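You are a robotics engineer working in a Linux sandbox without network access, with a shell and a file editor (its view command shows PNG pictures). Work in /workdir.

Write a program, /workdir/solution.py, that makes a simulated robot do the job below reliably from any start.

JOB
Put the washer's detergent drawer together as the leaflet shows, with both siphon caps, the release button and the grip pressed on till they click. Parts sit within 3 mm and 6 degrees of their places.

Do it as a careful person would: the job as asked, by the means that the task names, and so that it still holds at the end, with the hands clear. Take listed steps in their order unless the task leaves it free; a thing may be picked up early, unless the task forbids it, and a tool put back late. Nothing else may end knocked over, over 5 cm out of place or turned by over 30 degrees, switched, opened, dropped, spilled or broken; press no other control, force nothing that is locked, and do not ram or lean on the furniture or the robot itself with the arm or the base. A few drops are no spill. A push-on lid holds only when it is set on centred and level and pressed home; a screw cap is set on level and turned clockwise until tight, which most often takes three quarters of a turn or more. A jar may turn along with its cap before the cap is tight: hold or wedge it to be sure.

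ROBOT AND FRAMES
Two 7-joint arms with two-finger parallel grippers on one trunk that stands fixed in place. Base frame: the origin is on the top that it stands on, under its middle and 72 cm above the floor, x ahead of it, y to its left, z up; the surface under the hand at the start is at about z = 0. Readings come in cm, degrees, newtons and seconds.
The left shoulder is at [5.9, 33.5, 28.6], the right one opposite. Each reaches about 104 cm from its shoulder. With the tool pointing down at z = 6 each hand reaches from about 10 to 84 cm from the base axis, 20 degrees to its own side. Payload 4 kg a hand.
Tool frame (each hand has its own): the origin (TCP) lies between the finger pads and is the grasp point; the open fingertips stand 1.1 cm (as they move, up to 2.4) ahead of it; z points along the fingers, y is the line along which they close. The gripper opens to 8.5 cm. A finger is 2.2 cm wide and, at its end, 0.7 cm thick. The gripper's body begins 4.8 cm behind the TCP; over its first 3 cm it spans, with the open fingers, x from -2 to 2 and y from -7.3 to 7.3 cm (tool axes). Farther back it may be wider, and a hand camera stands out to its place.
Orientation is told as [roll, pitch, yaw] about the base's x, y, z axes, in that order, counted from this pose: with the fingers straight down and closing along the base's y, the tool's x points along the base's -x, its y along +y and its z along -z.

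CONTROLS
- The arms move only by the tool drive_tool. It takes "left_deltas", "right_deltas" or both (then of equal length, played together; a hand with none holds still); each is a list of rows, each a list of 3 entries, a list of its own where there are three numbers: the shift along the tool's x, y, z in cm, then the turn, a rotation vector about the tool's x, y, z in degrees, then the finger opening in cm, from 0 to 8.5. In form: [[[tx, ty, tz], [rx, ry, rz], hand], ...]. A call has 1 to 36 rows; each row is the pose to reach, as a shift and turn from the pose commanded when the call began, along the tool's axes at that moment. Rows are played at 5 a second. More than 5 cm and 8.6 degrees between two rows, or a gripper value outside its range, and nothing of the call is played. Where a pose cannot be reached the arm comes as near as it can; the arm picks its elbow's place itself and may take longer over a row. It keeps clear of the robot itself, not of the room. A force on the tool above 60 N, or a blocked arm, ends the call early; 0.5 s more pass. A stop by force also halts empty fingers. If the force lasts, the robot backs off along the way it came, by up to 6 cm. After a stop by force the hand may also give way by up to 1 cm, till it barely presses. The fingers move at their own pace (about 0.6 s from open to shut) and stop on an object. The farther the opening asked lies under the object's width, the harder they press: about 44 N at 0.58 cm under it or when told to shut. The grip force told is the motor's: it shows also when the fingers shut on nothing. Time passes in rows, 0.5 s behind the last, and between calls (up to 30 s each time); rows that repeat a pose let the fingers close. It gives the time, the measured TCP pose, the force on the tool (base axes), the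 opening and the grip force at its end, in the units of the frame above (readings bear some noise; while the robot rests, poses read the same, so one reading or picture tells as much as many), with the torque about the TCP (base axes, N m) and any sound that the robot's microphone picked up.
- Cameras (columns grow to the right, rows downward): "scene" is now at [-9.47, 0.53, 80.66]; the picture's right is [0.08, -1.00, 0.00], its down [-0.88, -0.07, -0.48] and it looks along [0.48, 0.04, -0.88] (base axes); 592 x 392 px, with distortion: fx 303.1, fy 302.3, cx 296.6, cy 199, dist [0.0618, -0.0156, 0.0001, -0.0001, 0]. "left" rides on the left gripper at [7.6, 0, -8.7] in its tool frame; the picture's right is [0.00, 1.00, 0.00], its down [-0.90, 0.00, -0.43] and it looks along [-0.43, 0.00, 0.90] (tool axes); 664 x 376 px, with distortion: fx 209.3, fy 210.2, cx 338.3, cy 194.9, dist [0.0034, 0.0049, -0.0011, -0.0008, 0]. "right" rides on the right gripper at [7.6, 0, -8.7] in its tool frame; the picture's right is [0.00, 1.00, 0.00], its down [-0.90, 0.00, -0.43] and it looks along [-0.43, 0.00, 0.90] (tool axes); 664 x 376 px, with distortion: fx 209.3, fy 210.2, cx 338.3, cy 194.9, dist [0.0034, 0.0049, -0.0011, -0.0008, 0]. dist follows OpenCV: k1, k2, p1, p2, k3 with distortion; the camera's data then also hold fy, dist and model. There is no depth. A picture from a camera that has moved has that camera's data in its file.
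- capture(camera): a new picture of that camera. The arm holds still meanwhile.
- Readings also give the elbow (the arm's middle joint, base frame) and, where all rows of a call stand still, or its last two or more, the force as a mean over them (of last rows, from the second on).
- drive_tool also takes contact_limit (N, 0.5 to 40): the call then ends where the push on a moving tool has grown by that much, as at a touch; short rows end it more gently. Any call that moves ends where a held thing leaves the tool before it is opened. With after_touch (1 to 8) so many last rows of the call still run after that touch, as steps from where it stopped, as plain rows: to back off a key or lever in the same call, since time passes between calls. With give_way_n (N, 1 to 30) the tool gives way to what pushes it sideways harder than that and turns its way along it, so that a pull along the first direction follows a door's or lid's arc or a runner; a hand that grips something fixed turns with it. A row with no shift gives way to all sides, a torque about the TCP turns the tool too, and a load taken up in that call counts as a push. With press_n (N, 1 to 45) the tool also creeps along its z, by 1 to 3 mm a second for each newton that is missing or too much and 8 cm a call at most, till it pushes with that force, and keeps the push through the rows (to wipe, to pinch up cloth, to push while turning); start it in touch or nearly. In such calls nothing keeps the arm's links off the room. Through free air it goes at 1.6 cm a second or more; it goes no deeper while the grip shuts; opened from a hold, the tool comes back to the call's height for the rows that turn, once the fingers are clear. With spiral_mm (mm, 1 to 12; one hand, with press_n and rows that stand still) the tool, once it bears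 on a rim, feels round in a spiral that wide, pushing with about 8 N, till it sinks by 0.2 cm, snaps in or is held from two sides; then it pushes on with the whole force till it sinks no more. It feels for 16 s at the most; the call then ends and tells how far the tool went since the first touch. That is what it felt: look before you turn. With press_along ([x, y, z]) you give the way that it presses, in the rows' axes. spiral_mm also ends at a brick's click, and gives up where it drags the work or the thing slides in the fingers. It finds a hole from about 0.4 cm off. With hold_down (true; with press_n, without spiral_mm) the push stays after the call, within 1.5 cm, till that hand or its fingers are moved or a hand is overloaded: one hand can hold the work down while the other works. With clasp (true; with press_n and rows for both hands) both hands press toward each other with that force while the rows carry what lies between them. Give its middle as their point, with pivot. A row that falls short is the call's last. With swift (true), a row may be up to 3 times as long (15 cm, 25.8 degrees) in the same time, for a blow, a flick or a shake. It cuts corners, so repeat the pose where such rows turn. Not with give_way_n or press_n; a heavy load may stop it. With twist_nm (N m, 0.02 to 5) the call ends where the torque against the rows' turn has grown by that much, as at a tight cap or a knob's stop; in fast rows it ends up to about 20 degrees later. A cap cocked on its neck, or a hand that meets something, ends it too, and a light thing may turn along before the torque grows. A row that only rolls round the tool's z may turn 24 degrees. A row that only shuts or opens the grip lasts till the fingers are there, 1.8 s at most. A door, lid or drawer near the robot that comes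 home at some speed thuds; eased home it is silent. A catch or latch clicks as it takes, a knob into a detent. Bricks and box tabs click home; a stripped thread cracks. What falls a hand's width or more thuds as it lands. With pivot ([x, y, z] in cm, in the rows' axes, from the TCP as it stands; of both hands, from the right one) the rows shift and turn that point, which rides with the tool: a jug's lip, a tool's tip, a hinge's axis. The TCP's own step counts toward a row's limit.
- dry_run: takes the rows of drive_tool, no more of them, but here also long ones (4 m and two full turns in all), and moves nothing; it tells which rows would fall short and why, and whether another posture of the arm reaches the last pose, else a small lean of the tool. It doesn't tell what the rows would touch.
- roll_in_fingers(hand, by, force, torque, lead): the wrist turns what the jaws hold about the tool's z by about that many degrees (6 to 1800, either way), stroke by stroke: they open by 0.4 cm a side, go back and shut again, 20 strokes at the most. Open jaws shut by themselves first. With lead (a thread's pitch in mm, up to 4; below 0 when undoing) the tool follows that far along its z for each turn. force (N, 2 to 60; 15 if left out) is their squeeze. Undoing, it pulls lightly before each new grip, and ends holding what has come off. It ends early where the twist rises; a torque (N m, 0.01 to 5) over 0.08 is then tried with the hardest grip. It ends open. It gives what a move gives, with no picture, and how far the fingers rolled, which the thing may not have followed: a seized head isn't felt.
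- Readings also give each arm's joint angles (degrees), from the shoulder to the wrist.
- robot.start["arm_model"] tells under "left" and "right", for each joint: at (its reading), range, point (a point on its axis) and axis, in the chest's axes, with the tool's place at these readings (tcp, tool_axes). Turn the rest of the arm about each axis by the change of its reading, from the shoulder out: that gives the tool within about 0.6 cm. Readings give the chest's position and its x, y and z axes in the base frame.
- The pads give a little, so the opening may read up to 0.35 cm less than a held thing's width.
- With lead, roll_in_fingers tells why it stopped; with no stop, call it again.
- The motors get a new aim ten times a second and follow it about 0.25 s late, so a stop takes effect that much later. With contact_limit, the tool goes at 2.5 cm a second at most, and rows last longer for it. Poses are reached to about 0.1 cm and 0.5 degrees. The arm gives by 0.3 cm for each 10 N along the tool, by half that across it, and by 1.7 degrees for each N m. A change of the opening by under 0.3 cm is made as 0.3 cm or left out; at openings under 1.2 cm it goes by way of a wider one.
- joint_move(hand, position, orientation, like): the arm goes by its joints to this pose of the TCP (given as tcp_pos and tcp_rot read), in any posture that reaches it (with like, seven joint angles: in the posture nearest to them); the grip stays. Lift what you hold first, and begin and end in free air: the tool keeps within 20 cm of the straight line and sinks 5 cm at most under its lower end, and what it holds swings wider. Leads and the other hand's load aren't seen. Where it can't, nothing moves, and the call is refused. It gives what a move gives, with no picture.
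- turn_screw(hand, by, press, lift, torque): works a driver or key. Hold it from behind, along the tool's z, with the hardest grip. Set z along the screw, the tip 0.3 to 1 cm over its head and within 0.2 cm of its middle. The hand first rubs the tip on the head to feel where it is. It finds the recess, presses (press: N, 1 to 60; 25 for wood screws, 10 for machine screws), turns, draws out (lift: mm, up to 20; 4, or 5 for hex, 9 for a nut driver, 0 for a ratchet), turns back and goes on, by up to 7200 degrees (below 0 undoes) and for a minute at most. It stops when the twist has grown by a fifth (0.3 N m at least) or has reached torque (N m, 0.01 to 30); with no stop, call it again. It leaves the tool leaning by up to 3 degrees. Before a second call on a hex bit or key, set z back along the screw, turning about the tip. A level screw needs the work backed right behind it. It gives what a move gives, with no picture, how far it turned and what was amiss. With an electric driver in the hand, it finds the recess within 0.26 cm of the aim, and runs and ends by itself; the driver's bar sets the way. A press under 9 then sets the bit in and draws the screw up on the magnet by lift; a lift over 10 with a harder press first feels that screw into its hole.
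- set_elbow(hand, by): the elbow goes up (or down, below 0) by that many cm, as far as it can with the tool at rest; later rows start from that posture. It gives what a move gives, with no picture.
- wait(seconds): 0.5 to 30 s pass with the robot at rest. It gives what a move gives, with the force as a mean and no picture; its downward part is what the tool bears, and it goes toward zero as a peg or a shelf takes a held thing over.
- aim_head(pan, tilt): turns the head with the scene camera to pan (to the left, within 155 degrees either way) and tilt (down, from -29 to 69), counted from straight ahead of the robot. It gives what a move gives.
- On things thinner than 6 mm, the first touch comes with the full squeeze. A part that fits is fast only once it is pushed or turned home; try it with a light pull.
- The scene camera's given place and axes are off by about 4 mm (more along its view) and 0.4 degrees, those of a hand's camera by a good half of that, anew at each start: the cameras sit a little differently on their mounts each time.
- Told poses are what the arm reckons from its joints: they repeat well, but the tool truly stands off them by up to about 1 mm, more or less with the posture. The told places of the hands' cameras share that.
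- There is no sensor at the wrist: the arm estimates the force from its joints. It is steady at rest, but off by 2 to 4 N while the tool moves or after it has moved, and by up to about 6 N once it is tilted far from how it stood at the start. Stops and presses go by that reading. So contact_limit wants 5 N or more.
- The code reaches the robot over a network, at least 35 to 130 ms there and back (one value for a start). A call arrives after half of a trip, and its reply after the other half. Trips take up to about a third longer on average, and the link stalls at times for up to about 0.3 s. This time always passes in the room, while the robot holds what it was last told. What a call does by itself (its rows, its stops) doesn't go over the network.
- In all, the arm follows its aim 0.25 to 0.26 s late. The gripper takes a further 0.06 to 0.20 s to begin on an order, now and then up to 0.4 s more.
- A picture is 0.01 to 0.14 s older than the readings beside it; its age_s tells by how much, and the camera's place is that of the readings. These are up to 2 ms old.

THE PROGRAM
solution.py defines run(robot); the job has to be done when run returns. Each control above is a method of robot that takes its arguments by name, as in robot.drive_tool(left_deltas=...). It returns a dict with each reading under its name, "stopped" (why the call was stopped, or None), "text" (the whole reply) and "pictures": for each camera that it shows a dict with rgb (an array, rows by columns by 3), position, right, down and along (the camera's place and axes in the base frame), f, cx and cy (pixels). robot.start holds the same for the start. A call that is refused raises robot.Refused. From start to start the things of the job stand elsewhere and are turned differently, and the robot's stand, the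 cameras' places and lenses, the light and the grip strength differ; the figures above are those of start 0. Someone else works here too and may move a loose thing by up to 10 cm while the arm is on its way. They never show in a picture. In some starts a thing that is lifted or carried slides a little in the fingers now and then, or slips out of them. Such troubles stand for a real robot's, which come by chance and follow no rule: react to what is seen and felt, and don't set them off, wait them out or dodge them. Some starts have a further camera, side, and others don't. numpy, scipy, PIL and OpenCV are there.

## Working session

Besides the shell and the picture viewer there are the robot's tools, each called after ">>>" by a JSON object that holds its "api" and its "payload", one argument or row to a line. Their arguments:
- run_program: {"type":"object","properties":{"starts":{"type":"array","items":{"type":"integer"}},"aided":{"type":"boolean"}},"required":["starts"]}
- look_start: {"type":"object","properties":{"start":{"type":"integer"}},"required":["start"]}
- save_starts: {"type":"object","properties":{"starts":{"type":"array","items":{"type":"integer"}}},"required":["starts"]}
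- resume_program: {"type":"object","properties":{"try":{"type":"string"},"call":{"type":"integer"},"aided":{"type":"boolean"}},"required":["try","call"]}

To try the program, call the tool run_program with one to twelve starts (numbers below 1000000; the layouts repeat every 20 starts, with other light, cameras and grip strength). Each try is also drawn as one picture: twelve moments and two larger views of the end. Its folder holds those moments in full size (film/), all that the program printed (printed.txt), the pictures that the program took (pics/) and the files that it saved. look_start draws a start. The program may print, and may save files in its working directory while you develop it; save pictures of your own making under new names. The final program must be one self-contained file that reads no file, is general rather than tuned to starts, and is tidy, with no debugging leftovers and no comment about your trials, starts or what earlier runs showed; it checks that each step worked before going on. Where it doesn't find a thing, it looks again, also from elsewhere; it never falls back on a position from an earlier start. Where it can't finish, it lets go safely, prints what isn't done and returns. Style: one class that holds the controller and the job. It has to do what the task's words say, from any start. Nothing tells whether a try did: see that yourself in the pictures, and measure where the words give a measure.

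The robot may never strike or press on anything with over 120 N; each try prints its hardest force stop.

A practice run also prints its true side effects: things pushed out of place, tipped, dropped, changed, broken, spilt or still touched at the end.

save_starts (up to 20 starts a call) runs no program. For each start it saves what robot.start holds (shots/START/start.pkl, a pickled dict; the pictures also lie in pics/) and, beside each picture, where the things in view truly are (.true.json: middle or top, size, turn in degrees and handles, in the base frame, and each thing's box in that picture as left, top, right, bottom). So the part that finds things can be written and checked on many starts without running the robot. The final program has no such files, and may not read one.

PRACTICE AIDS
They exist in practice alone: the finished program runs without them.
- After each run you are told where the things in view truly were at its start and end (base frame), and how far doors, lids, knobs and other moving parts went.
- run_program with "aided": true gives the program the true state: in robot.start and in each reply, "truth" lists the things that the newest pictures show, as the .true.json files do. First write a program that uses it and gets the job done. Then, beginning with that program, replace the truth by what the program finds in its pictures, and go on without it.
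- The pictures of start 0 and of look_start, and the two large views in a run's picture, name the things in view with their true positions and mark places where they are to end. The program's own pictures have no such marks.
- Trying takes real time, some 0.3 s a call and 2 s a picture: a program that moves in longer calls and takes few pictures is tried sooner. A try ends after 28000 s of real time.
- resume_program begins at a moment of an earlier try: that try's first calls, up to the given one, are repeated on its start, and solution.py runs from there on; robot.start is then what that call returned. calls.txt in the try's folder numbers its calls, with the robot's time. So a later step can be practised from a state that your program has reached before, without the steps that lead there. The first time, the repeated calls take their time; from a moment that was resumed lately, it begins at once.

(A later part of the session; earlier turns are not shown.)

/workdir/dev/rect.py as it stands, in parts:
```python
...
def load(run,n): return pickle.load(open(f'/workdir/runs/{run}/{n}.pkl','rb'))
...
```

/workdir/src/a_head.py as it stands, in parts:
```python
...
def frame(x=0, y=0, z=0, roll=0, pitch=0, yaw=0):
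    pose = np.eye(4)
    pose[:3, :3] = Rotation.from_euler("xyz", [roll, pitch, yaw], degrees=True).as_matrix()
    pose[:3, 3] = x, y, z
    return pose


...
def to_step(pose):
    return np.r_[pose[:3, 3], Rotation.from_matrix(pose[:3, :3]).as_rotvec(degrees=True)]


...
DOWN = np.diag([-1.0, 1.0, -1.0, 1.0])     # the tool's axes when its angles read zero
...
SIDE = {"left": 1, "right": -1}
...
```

```bash
cd /workdir && cut -c1-220 runs/017_start21/notes.txt | grep -v " feel \| locate .* 3 "; cat dev/calls.py
```

```text
 43.8 #18 mounts [-0.21 -0.02 -0.02 -0.08  0.14 -0.05] [ 0.2   0.25  0.   -0.02  0.14 -0.26]
 60.7 #23 locate softener insert 1 0.79 [40.6  30.52  0.93 -0.01  0.07 -0.03]
 76.6 #32 put_on RAISED let fall
117.6 #64 search softener insert 0.45 middle [30.05 -4.67  3.22] up [-0.12  0.59 -0.8 ] x [0.98 0.2  0.  ] spot [38.5 -2.5]
117.6 #64 handover width 6.4 hold [-0.   -1.1   0.96] [0.   0.61 0.8 ] [-1. -0.  0.] pinch [ 0.  0. -1.] [0. 1. 0.]
161.4 #74 stand_up RAISED the right hand does not get there
161.4 #74 put_on RAISED the right hand does not get there
206.5 #106 search softener insert 0.77 middle [38.39 -2.52  2.46] up [-0.  0. -1.] x [ 0. -1. -0.] spot [30.  -2.5]
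206.5 #106 handover width 6.4 hold [ 0.   -0.42  0.23] [-0. -0.  1.] [ 1. -0.  0.] pinch [ 0.  0. -1.] [-0. -1.  0.]
253.4 #116 stand_up RAISED the right hand does not get there
253.4 #116 put_on RAISED the right hand does not get there
277.5 #127 locate prewash insert 1 0.88 [ 40.66 -16.4    0.9    0.03   0.01  -0.1 ]
291.4 #136 put_on RAISED let fall
328.0 #168 search prewash insert 0.48 middle [ 26.84 -10.74   4.23] up [-0.2  -0.92  0.32] x [-0.98  0.21  0.  ] spot [38.5 -9.5]
328.0 #168 handover width 4.05 hold [ 0.44 -3.86  2.17] [-0.  1. -0.] [ 0. -0.  1.] pinch [ 0.  0. -1.] [-1.  0.  0.]
361.0 #176 stand_up RAISED it slipped out of the left hand
361.0 #176 put_on RAISED it slipped out of the left hand
395.4 #208 search prewash insert 0.73 middle [27.1  -9.84  4.73] up [-0.1  -0.63  0.77] x [-0.99  0.16  0.  ] spot [ 38.5 -10. ]
395.4 #208 handover width 6.44 hold [-0.   -3.33  3.41] [ 0.    0.87 -0.5 ] [ 1. -0. -0.] pinch [-0.   -0.26 -0.97] [ 1. -0.  0.]
467.2 #233 stand_up RAISED the right hand was stopped: stopped in row 12 (right hand): the arm was blocked (forearm on something outside); the commanded pose is now the measured one
467.2 #233 put_on RAISED the right hand was stopped: stopped in row 12 (right hand): the arm was blocked (forearm on something outside); the commanded pose is now the measured one
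486.1 #242 locate liquid gate 1 0.41 [ 30.45 -13.93   0.91  -0.05   0.01  -0.08]
499.9 #251 put_on RAISED let fall
537.4 #283 search liquid gate 0.55 middle [28.41 -1.03  5.48] up [-0.91  0.    0.4 ] x [ 0.37 -0.39  0.84] spot [39.5 -1.5]
537.4 #283 handover width 4.4 hold [4.4  0.71 2.2 ] [-0.92 -0.39  0.  ] [-0. -0.  1.] pinch [ 0.  0. -1.] [-0. -1.  0.]
575.5 #293 stand_up RAISED the right hand does not get there
575.5 #293 put_on RAISED the right hand does not get there
616.4 #325 search liquid gate 0.75 middle [41.   -2.73  1.27] up [-0.03 -1.    0.02] x [-1.    0.03 -0.01] spot [38.5 28.5]
616.4 #325 handover width 6.4 hold [ 0.   -1.53  2.94] [-0.    1.   -0.02] [ 1. -0. -0.] pinch [ 0.  0. -1.] [0. 1. 0.]
664.4 #341 stand_up RAISED the right hand was stopped: stopped in row 1 (right hand): the arm was blocked (upper arm on something outside); the commanded pose is now the measured one
664.4 #341 put_on RAISED the right hand was stopped: stopped in row 1 (right hand): the arm was blocked (upper arm on something outside); the commanded pose is now the measured one
import pickle,sys
L=pickle.load(open(f'/workdir/runs/{sys.argv[1]}/log.pkl','rb')); a,b=map(int,sys.argv[2:4])
for i,(n,kw,o) in enumerate(L):
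    if a<=i<=b and n not in('capture','start'):
        k=list(kw)[0]; h='left' if k[0]=='l' or kw.get('hand')=='left' else 'right'; rows=kw[k] if n=='drive_tool' else [[0,0,'']]
        print(i,o['time_s'],n[:5],h[0],len(rows),rows[-1][2],o[h+'_tcp_pos'],o[h+'_tcp_rot'],o[h+'_width'],(o.get('stopped') or '')[-40:],o.get('heard') or '',*((o[h+'_joint angles'],o[h+'_elbow']) if 'j' in sys.argv else ()))
        if 't' in sys.argv: print('    ',o['text'][:400])
```

View /workdir/runs/017_start21/film.png

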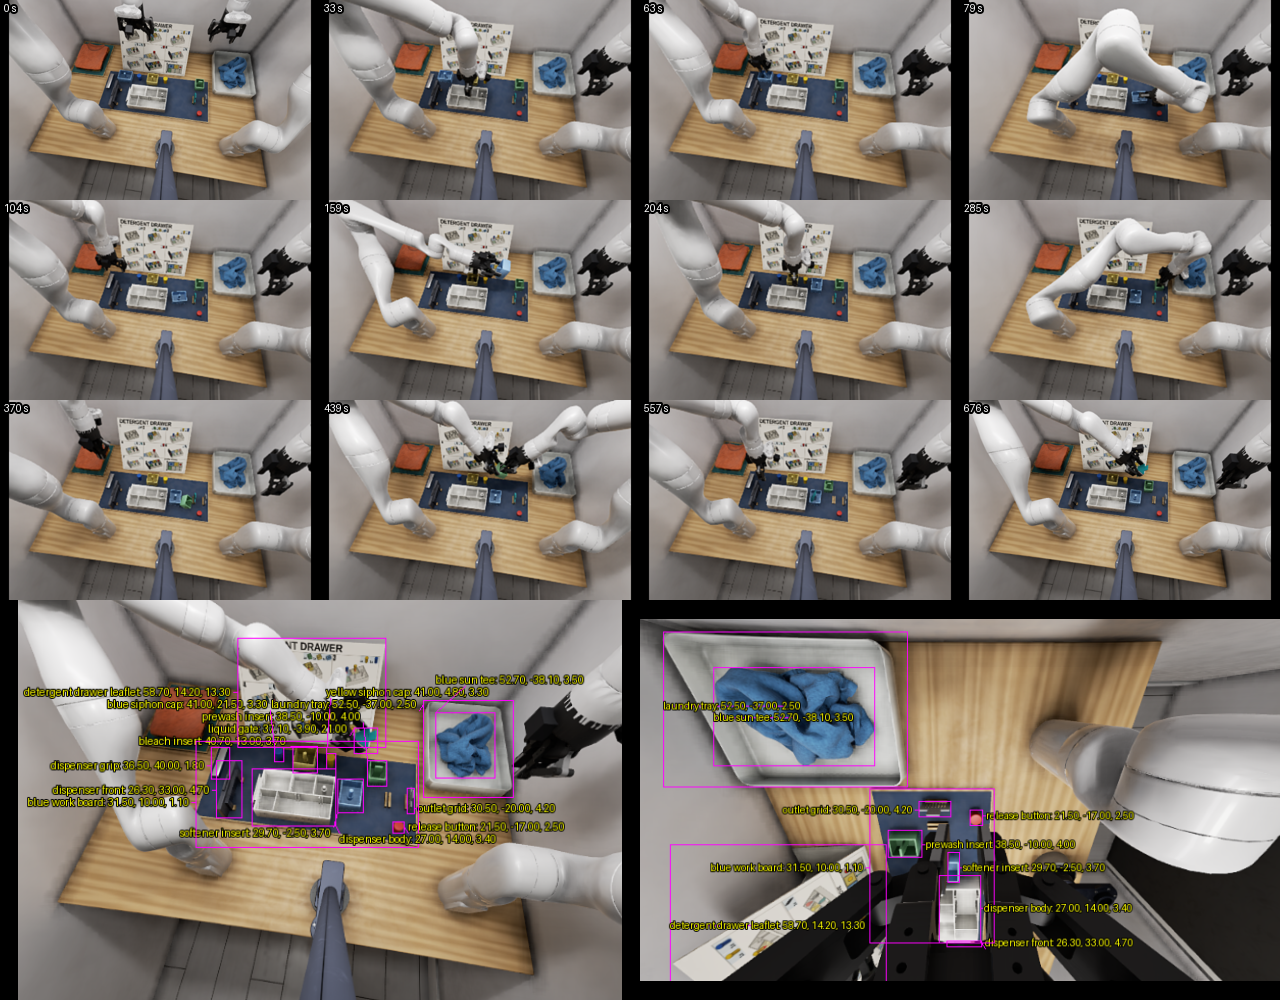

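```bash
cd /workdir && for r in "70 76" "112 117" "172 178" "213 234" "289 295" "329 346"; do python3 dev/calls.py 017_start21 $r j | cut -c1-260; echo; done; python3 - <<'EOF'
import pickle
L=pickle.load(open('/workdir/runs/017_start21/log.pkl','rb'))
for i in (73,74,116,293): print(L[i][1], L[i][2]['text'][:300])
EOF
```

```text
70 148.0 drive l 11 7.900000000000009 [30.11, -4.9, 5.37] [-0.2, 0.1, 101.7] 7.92   [38.9, 42.3, -28.3, 104.2, 29.6, 40.8, -5.5] [28.31, 15.78, 59.89]
71 149.8 drive l 4 0.0 [30.1, -4.93, 5.42] [-0.2, 0.1, 101.3] 6.45   [38.8, 42.3, -28.5, 104.2, 29.6, 40.9, -5.2] [28.3, 15.9, 59.9]
72 151.3 drive l 4 0.0 [30.11, -4.94, 19.05] [-0.2, 0.0, 101.3] 6.45   [32.8, 30.8, -37.5, 95.2, 21.0, 61.2, 2.0] [24.18, 22.1, 64.9]
73 158.9 joint l 1  [37.04, -1.8, 21.49] [0.2, -71.2, -90.2] 6.45   [-36.0, 74.4, -79.5, 130.0, -37.3, -1.8, -58.8] [37.98, 57.62, 40.48]
74 161.4 joint r 1  [28.1, -32.56, 37.76] [-23.3, -2.1, 114.6] 8.53 e commanded pose is now the measured one  [26.6, -32.2, 21.4, 117.2, 2.2, 71.4, -72.2] [-13.6, -43.5, 64.29]
75 162.6 drive r 3 8.5 [28.09, -32.55, 37.76] [-23.3, -2.1, 114.7] 8.53   [26.6, -32.2, 21.3, 117.2, 2.2, 71.4, -72.2] [-13.6, -43.5, 64.29]
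76 163.3 drive r 1 8.5 [28.09, -32.55, 37.76] [-23.3, -2.1, 114.7] 8.53   [26.6, -32.2, 21.3, 117.2, 2.2, 71.4, -72.2] [-13.6, -43.5, 64.29]

112 238.7 drive l 8 7.9000000000000075 [38.81, -2.53, 5.13] [-0.1, -0.1, -179.6] 7.92   [50.2, 41.7, 4.8, 97.9, -4.9, 40.7, -43.3] [24.29, 11.82, 60.0]
113 240.4 drive l 4 0.0 [38.84, -2.52, 5.14] [-0.2, 0.3, -179.8] 6.45   [50.6, 41.6, 5.1, 98.1, -4.6, 40.4, -43.5] [24.21, 11.71, 60.0]
114 242.6 drive l 4 0.0 [38.75, -2.46, 18.94] [-0.2, 0.3, -179.8] 6.45   [52.6, 29.5, 8.0, 89.7, -4.1, 61.0, -43.8] [19.1, 16.8, 65.09]
115 250.2 joint l 1  [36.98, -1.32, 20.57] [-176.9, -89.9, 87.0] 6.45   [-27.4, 71.8, -46.4, 129.5, -90.7, 46.0, 10.7] [41.01, 51.99, 42.19]
116 253.4 joint r 1  [26.84, -33.98, 39.34] [-26.6, -1.7, 114.0] 8.53 e commanded pose is now the measured one  [19.8, -35.5, 20.5, 116.5, 0.0, 73.2, -66.8] [-16.59, -41.81, 63.0]
117 254.5 drive r 3 8.5 [26.84, -33.99, 39.33] [-26.6, -1.7, 113.9] 8.53   [19.9, -35.5, 20.5, 116.5, 0.0, 73.2, -66.8] [-16.59, -41.81, 63.0]

172 355.6 drive l 2 5.550000000000005 [27.11, -7.43, 10.65] [18.5, -0.2, 167.7] 5.53   [39.1, 30.4, -18.8, 114.9, -10.6, 24.0, -32.9] [22.81, 20.1, 65.01]
173 356.4 drive l 1 5.550000000000005 [27.05, -7.61, 10.23] [18.5, -0.2, 167.7] 5.53   [39.5, 31.0, -18.7, 114.9, -10.6, 23.3, -33.1] [22.97, 19.81, 64.72]
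174 358.1 drive l 6 5.550000000000005 [27.0, -8.59, 7.76] [18.9, 0.1, 167.7] 5.55   [40.6, 34.8, -18.5, 115.1, -10.5, 18.9, -32.9] [24.38, 17.9, 63.3]
175 360.1 drive l 4 0.0 [27.05, -8.44, 8.07] [18.6, 0.4, 167.8] 3.85   [41.0, 34.1, -18.0, 115.2, -10.4, 19.2, -33.2] [24.0, 17.99, 63.49]
176 361.0 drive l 3 0.0 [26.94, -8.43, 13.85] [18.7, 0.0, 167.7] 0.0 e commanded pose is now the measured one  [40.5, 27.1, -18.1, 112.0, -10.9, 29.5, -34.7] [20.81, 21.09, 66.1]
177 362.5 drive l 3 0.7 [26.95, -8.45, 13.85] [18.8, 0.0, 167.7] 0.8   [40.4, 27.1, -18.2, 111.9, -10.9, 29.5, -34.6] [20.81, 21.09, 66.1]
178 363.5 drive l 2 0.7 [27.12, -7.48, 16.7] [18.8, 0.1, 167.7] 0.8   [38.7, 23.4, -18.6, 111.1, -11.4, 34.2, -34.0] [19.2, 23.09, 67.29]

213 422.1 drive l 1 7.940000000000005 [27.71, -6.17, 10.61] [0.3, 19.9, 80.7] 7.92   [24.2, 33.6, -36.8, 117.2, 14.1, 21.3, 33.0] [27.21, 24.21, 63.9]
214 424.3 drive l 8 7.940000000000005 [27.49, -7.5, 7.01] [0.4, 19.9, 80.8] 7.92   [29.9, 38.0, -31.4, 117.3, 16.4, 15.6, 30.7] [28.6, 20.77, 61.91]
215 426.1 drive l 4 0.0 [27.49, -7.49, 7.04] [0.4, 19.9, 80.8] 6.45   [29.8, 38.0, -31.5, 117.3, 16.4, 15.7, 30.8] [28.61, 20.81, 61.99]
216 427.2 drive l 3 0.0 [27.55, -7.41, 19.08] [0.2, 19.8, 80.7] 6.45   [19.5, 25.9, -44.5, 109.3, 8.2, 36.5, 34.8] [23.21, 27.69, 66.59]
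217 429.7 joint l 1  [36.98, -0.97, 22.5] [0.3, 37.5, 90.2] 6.45   [-20.1, 31.3, -64.6, 116.1, -4.8, 26.0, 58.9] [25.81, 41.2, 64.8]
218 432.3 joint r 1  [37.01, -9.51, 28.86] [-0.1, -37.3, 90.0] 8.53   [-24.7, 9.3, -37.5, 115.0, -38.3, 55.5, -80.4] [11.6, -36.31, 70.2]
221 434.1 drive r 2 2.1 [37.01, -9.48, 28.85] [-0.1, -37.3, 90.0] 2.12   [-24.6, 9.3, -37.5, 115.0, -38.3, 55.4, -80.4] [11.6, -36.31, 70.2]
222 434.9 drive r 1 2.1 [36.95, -8.98, 28.76] [-0.1, -36.9, 90.6] 2.12   [-23.5, 9.6, -37.8, 114.7, -37.5, 54.8, -81.6] [11.79, -36.29, 70.1]
223 438.6 drive r 16 2.1 [37.02, -4.43, 22.57] [-0.2, -36.9, 90.5] 2.12   [-14.6, 18.8, -40.3, 119.4, -37.8, 37.1, -83.3] [18.59, -37.0, 68.5]
224 440.6 drive r 4 0.0 [37.02, -4.42, 22.57] [-0.2, -36.9, 90.4] 0.6   [-14.6, 18.8, -40.3, 119.5, -37.9, 37.0, -83.3] [18.6, -37.0, 68.61]
225 442.1 drive l 3 7.15 [36.96, -1.0, 22.5] [0.3, 37.5, 90.3] 7.12   [-20.1, 31.2, -64.6, 116.2, -4.8, 25.9, 58.8] [25.7, 41.2, 64.89]
226 443.5 drive l 4 7.15 [36.98, 3.83, 28.77] [-0.1, 37.5, 90.1] 7.12   [-38.8, 25.8, -77.4, 112.7, -9.0, 39.7, 63.4] [19.2, 44.92, 66.69]
227 448.4 joint l 1  [32.99, 34.03, 29.95] [0.0, -0.2, 179.9] 7.12   [-2.4, -3.8, 0.0, 111.7, 0.0, 72.3, 2.5] [3.21, 33.41, 70.59]
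228 454.1 joint r 1  [38.52, -10.01, 18.97] [0.0, -15.0, -90.0] 0.6   [1.9, 52.8, -80.1, 95.6, 53.1, 93.7, -0.5] [39.18, -32.92, 54.5]
229 460.6 drive r 35 0.0 [38.48, -10.08, 5.65] [0.0, -15.0, -89.9] 0.6 row's line, as far along as the tool got  [5.0, 64.2, -70.4, 103.7, 65.0, 81.5, -8.7] [43.61, -30.7, 47.5]
230 461.9 drive r 3 1.2999999999999998 [38.48, -10.03, 5.65] [0.0, -15.0, -90.0] 1.27   [5.0, 64.2, -70.4, 103.6, 65.0, 81.5, -8.7] [43.61, -30.7, 47.5]
231 463.3 drive r 4 1.2999999999999998 [38.45, -8.39, 11.49] [0.0, -15.0, -89.9] 1.27   [5.9, 59.5, -74.5, 98.9, 59.1, 87.1, -5.4] [41.8, -30.29, 50.5]
232 464.4 drive r 2 1.2999999999999998 [38.47, -8.39, 19.03] [0.0, -15.0, -90.0] 1.27   [4.6, 53.4, -79.3, 93.4, 53.1, 94.4, -0.9] [39.38, -31.4, 54.21]
233 467.2 drive r 23 1.2999999999999998 [31.97, -18.45, 26.04] [-7.4, -8.9, -9.0] 1.27 e commanded pose is now the measured one  [-17.9, 50.3, -111.7, 114.0, 50.9, 100.2, 66.9] [36.0, -44.22, 55.88]
234 468.6 drive l 3 7.82 [33.01, 34.0, 29.94] [0.0, -0.2, 179.8] 7.85   [-2.4, -3.8, -0.1, 111.7, 0.0, 72.3, 2.5] [3.21, 33.41, 70.59]

289 564.5 drive l 6 5.900000000000006 [31.11, -2.08, 9.04] [23.7, 0.0, 89.9] 5.92   [20.6, 50.3, -38.9, 89.8, 11.6, 63.5, 31.4] [36.32, 22.3, 55.81]
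290 566.3 drive l 4 0.0 [31.1, -2.08, 9.03] [23.8, 0.1, 89.9] 4.4   [20.6, 50.3, -39.0, 89.8, 11.6, 63.5, 31.4] [36.32, 22.3, 55.81]
291 568.2 drive l 3 0.0 [31.09, -2.08, 18.83] [23.8, 0.0, 89.9] 4.4   [19.3, 42.2, -42.0, 84.0, 7.3, 76.3, 31.2] [32.59, 24.38, 60.01]
292 571.7 joint l 1  [38.09, -0.13, 23.2] [44.7, 0.2, 179.8] 4.4   [-16.8, 25.8, -48.0, 118.9, -45.2, 30.2, 12.7] [22.9, 38.9, 66.69]
293 575.5 joint r 1  [29.04, -30.78, 36.76] [-16.9, 4.2, 133.7] 2.67 e commanded pose is now the measured one  [28.3, -25.8, 19.2, 115.2, 2.3, 73.0, -55.8] [-9.7, -42.11, 66.59]
294 576.8 drive r 3 3.37 [29.04, -30.78, 36.76] [-16.9, 4.1, 133.7] 3.4   [28.4, -25.8, 19.2, 115.2, 2.3, 73.0, -55.8] [-9.7, -42.11, 66.59]
295 577.6 drive r 1 3.37 [29.04, -30.78, 36.76] [-16.9, 4.1, 133.7] 3.4   [28.4, -25.8, 19.2, 115.2, 2.3, 73.0, -55.8] [-9.7, -42.11, 66.59]

329 640.3 drive l 2 7.90000000000002 [41.0, -2.35, 8.75] [-0.2, 0.1, 88.4] 7.92   [34.3, 40.9, -17.5, 93.2, 15.4, 48.0, 33.5] [29.02, 17.98, 60.49]
330 641.1 drive l 1 7.90000000000002 [41.0, -2.36, 8.3] [-0.2, 0.1, 88.4] 7.92   [34.4, 41.3, -17.3, 93.4, 15.5, 47.5, 33.4] [29.1, 17.9, 60.28]
331 644.0 drive l 12 7.90000000000002 [41.0, -2.29, 2.79] [-0.2, 0.1, 88.4] 7.92   [35.5, 46.6, -15.4, 95.4, 17.5, 40.1, 31.8] [31.11, 15.8, 57.59]
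332 645.8 drive l 4 0.0 [41.01, -2.29, 2.83] [-0.1, -0.2, 88.4] 6.4   [35.6, 46.7, -15.4, 95.1, 17.5, 40.6, 31.8] [31.11, 15.7, 57.61]
333 647.9 drive l 4 0.0 [41.04, -2.33, 18.9] [-0.1, -0.2, 88.4] 6.4   [32.8, 33.3, -20.2, 85.7, 12.5, 63.3, 36.0] [25.6, 21.11, 63.91]
334 651.5 joint l 1  [37.03, -2.68, 21.73] [-0.1, 44.5, 90.0] 6.4   [-22.8, 39.5, -69.9, 119.8, 1.6, 16.5, 56.2] [29.9, 44.1, 61.39]
335 657.5 joint r 1  [37.02, -10.99, 28.16] [-44.3, 0.1, -179.9] 3.4   [-48.5, 18.3, -60.5, 118.7, -37.3, 50.1, 14.5] [13.81, -43.09, 68.69]
338 658.9 drive r 2 1.9 [37.02, -10.99, 28.15] [-44.4, 0.1, -179.9] 1.88   [-48.5, 18.3, -60.5, 118.7, -37.3, 50.1, 14.5] [13.81, -43.09, 68.69]
339 659.7 drive r 1 1.9 [36.89, -10.82, 27.84] [-44.4, 0.1, -179.9] 1.88   [-48.0, 18.6, -60.5, 119.2, -37.5, 49.3, 14.7] [14.0, -43.21, 68.59]
340 663.4 drive r 16 1.9 [37.05, -5.48, 22.44] [-43.9, 0.6, 179.7] 1.88   [-32.5, 26.9, -57.6, 123.8, -38.8, 30.3, 13.3] [21.2, -43.71, 66.4]
341 664.4 drive r 4 0.0 [36.78, -5.25, 22.43] [-44.2, 1.1, -180.0] 0.4 e commanded pose is now the measured one  [-32.6, 26.8, -58.1, 124.4, -39.8, 29.6, 14.6] [21.11, -43.7, 66.4]
342 666.2 drive r 3 1.1 [36.68, -5.16, 22.47] [-44.2, 1.2, -179.8] 1.07   [-32.6, 26.8, -58.2, 124.4, -39.7, 29.6, 14.6] [21.11, -43.7, 66.4]
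343 667.1 drive r 2 1.1 [36.49, -5.38, 22.79] [-44.2, 1.3, -179.6] 1.07 e commanded pose is now the measured one  [-33.4, 26.1, -58.6, 124.4, -39.7, 30.5, 14.6] [20.6, -43.6, 66.6]
344 668.5 drive r 3 1.77 [36.5, -5.38, 22.8] [-44.2, 1.3, -179.5] 1.8   [-33.4, 26.1, -58.6, 124.4, -39.7, 30.5, 14.6] [20.6, -43.6, 66.6]
345 669.5 drive r 2 1.77 [36.54, -7.48, 24.93] [-44.1, 1.4, -179.6] 1.8   [-39.6, 22.1, -59.7, 123.0, -39.2, 37.9, 15.0] [17.3, -43.39, 67.81]
346 675.5 joint r 1  [24.01, -32.02, 34.96] [0.3, -0.2, 89.9] 1.8   [-1.0, -18.1, -2.0, 112.9, -0.9, 85.5, -91.0] [-7.1, -33.29, 68.6]

{'hand': 'left', 'position': [37.00000000000001, -1.8364869342196557, 21.428148190298216], 'orientation': [1.0177774980683254e-13, -71.38418614265673, -90.0000000000001], 'like': [0, 5, -5, 115, 0, 60, 0]} time_s: 158.9
left_tcp_pos: [37.04, -1.8, 21.49]
left_tcp_rot: [0.2, -71.2, -90.2]
left_force: [1.3, -2.8, -3.5]
left_moment: [-0.21, 0.07, -0.46]
left_width: 6.45
left_grip_force: 46.7
left_joint angles: [-36.0, 74.4, -79.5, 130.0, -37.3, -1.8, -58.8]
left_elbow: [37.98, 57.62, 40.48]
right_tcp_pos
{'hand': 'right', 'position': [37.0, -13.320228314329457, 24.139467397090044], 'orientation': [-71.38418614265677, -1.2722218725854067e-14, 180.0], 'like': [0, -18, 0, 113, 0, 85, -92]} time_s: 161.4
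left_tcp_pos: [37.02, -1.83, 21.5]
left_tcp_rot: [0.2, -71.2, -90.3]
left_force: [1.1, -2.7, -3.2]
left_moment: [-0.2, 0.07, -0.49]
left_width: 6.45
left_grip_force: 46.7
left_joint angles: [-36.0, 74.4, -79.5, 130.0, -37.3, -1.8, -58.8]
left_elbow: [37.98, 57.62, 40.48]
right_tcp_pos:
{'hand': 'right', 'position': [37.0, -13.834780697534807, 21.000004076377415], 'orientation': [-89.99997625171022, 8.495770442938087e-09, 180.0], 'like': [0, -18, 0, 113, 0, 85, -92]} time_s: 253.4
left_tcp_pos: [36.98, -1.33, 20.57]
left_tcp_rot: [-173.4, -89.9, 83.5]
left_force: [2.6, -1.9, -4.7]
left_moment: [-0.39, -0.05, -0.74]
left_width: 6.45
left_grip_force: 46.4
left_joint angles: [-27.4, 71.8, -46.3, 129.5, -90.7, 46.0, 10.7]
left_elbow: [41.0, 51.98, 42.09]
right_tcp_p
{'hand': 'right', 'position': [37.0, -11.10588874651349, 28.10588874651349], 'orientation': [-21.34540680335104, 40.60764067623419, -120.98133815788137], 'like': [0, -18, 0, 113, 0, 85, -92]} time_s: 575.5
left_tcp_pos: [38.08, -0.15, 23.19]
left_tcp_rot: [44.7, 0.2, 179.8]
left_force: [-1.1, -3.2, -1.6]
left_moment: [0.31, -0.32, -0.06]
left_width: 4.4
left_grip_force: 46.8
left_joint angles: [-16.7, 25.8, -47.9, 118.9, -45.2, 30.3, 12.7]
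left_elbow: [22.9, 38.9, 66.69]
right_tcp_pos: [
```

```bash
cd /workdir && cat > dev/h2.py <<'EOF'
import pickle,glob,numpy as np
exec(open('/workdir/src/a_head.py').read())
np.set_printoptions(precision=1,suppress=True,linewidth=220)
st=pickle.load(open(sorted(glob.glob('/workdir/shots/*/start.pkl'))[0],'rb'))
m=st['arm_model']['right']
print(m if len(str(m))<1500 else str(m)[:1500])
L=pickle.load(open('/workdir/runs/017_start21/log.pkl','rb'))
U,F,H=42.1,31.4,31
for hand in SIDE:
    err=[]
    for n,kw,o in L:
        if hand+'_joint angles' not in o: continue
        q=np.array(o[hand+'_joint angles'])*np.where(np.arange(7)%2,1,-SIDE[hand])
        T=frame(5.9,33.5*SIDE[hand],28.6)@frame(yaw=q[0])@frame(pitch=q[1])@frame(z=U)@frame(yaw=q[2])@frame(pitch=q[3])@frame(z=F)@frame(yaw=q[4])@frame(pitch=q[5])@frame(z=H)@frame(yaw=q[6]+180)
        err.append(to_step(inv(T)@frame(*o[hand+'_tcp_pos'],*o[hand+'_tcp_rot'])@DOWN))
    print(hand,np.mean(err,0),np.abs(err).max(0))
EOF
python3 dev/h2.py
```

```text
{'at': [1.09, 19.83, -36.45, 84.93, 11.93, 79.02, 141.96], 'range': [[-175.0, 175.0], [-126.0, 126.0], [-175.0, 175.0], [2.0, 145.0], [-175.0, 175.0], [-117.0, 117.0], [-175.0, 175.0]], 'point': [[6.0, -33.0, -12.83], [6.01, -33.54, 0.0], [13.16, -34.04, 19.79], [19.93, -33.4, 39.71], [35.66, -20.25, 35.91], [43.83, -13.81, 33.91], [43.86, -13.79, 17.17]], 'axis': [[0.0, 0.0, 1.0], [-0.0191, 0.9998, 0.0], [-0.3392, -0.0065, -0.9407], [-0.5741, 0.7936, 0.2016], [-0.7723, -0.6066, 0.1886], [-0.618, 0.7862, -0.0015], [-0.0024, 0.0, 1.0]], 'slides': [False, False, False, False, False, False, False], 'tcp': [43.89, -13.79, 2.96], 'tool_axes': [[-1.0, -0.0022, -0.0024], [-0.0022, 1.0, 0.0], [0.0024, 0.0, -1.0]]}
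left [-9.7  5.6 -9.7 -1.5  0.   5.4] [ 63.7  56.   80.  125.4   0.2 175.6]
right [  1.1  -0.9  -2.6   4.8   0.  124.3] [ 58.3  48.8  48.   90.2   0.3 179.3]
```

```bash
cd /workdir && sed -i 's/np.where(np.arange(7)%2,1,-SIDE\[hand\])/[-SIDE[hand],1,SIDE[hand],1,SIDE[hand],1,SIDE[hand]]/; /^print(m if/d; s/frame(5.9,33.5\*SIDE/frame(6,33*SIDE/' dev/h2.py && python3 dev/h2.py
```

```text
left [-0.2  0.2 -0.2 -0.  -0.   0. ] [1.  1.4 0.9 0.1 0.1 0.2]
right [-0.1 -0.1 -0.   0.   0.   0. ] [1.2 1.6 0.9 0.2 0.1 0.2]
```

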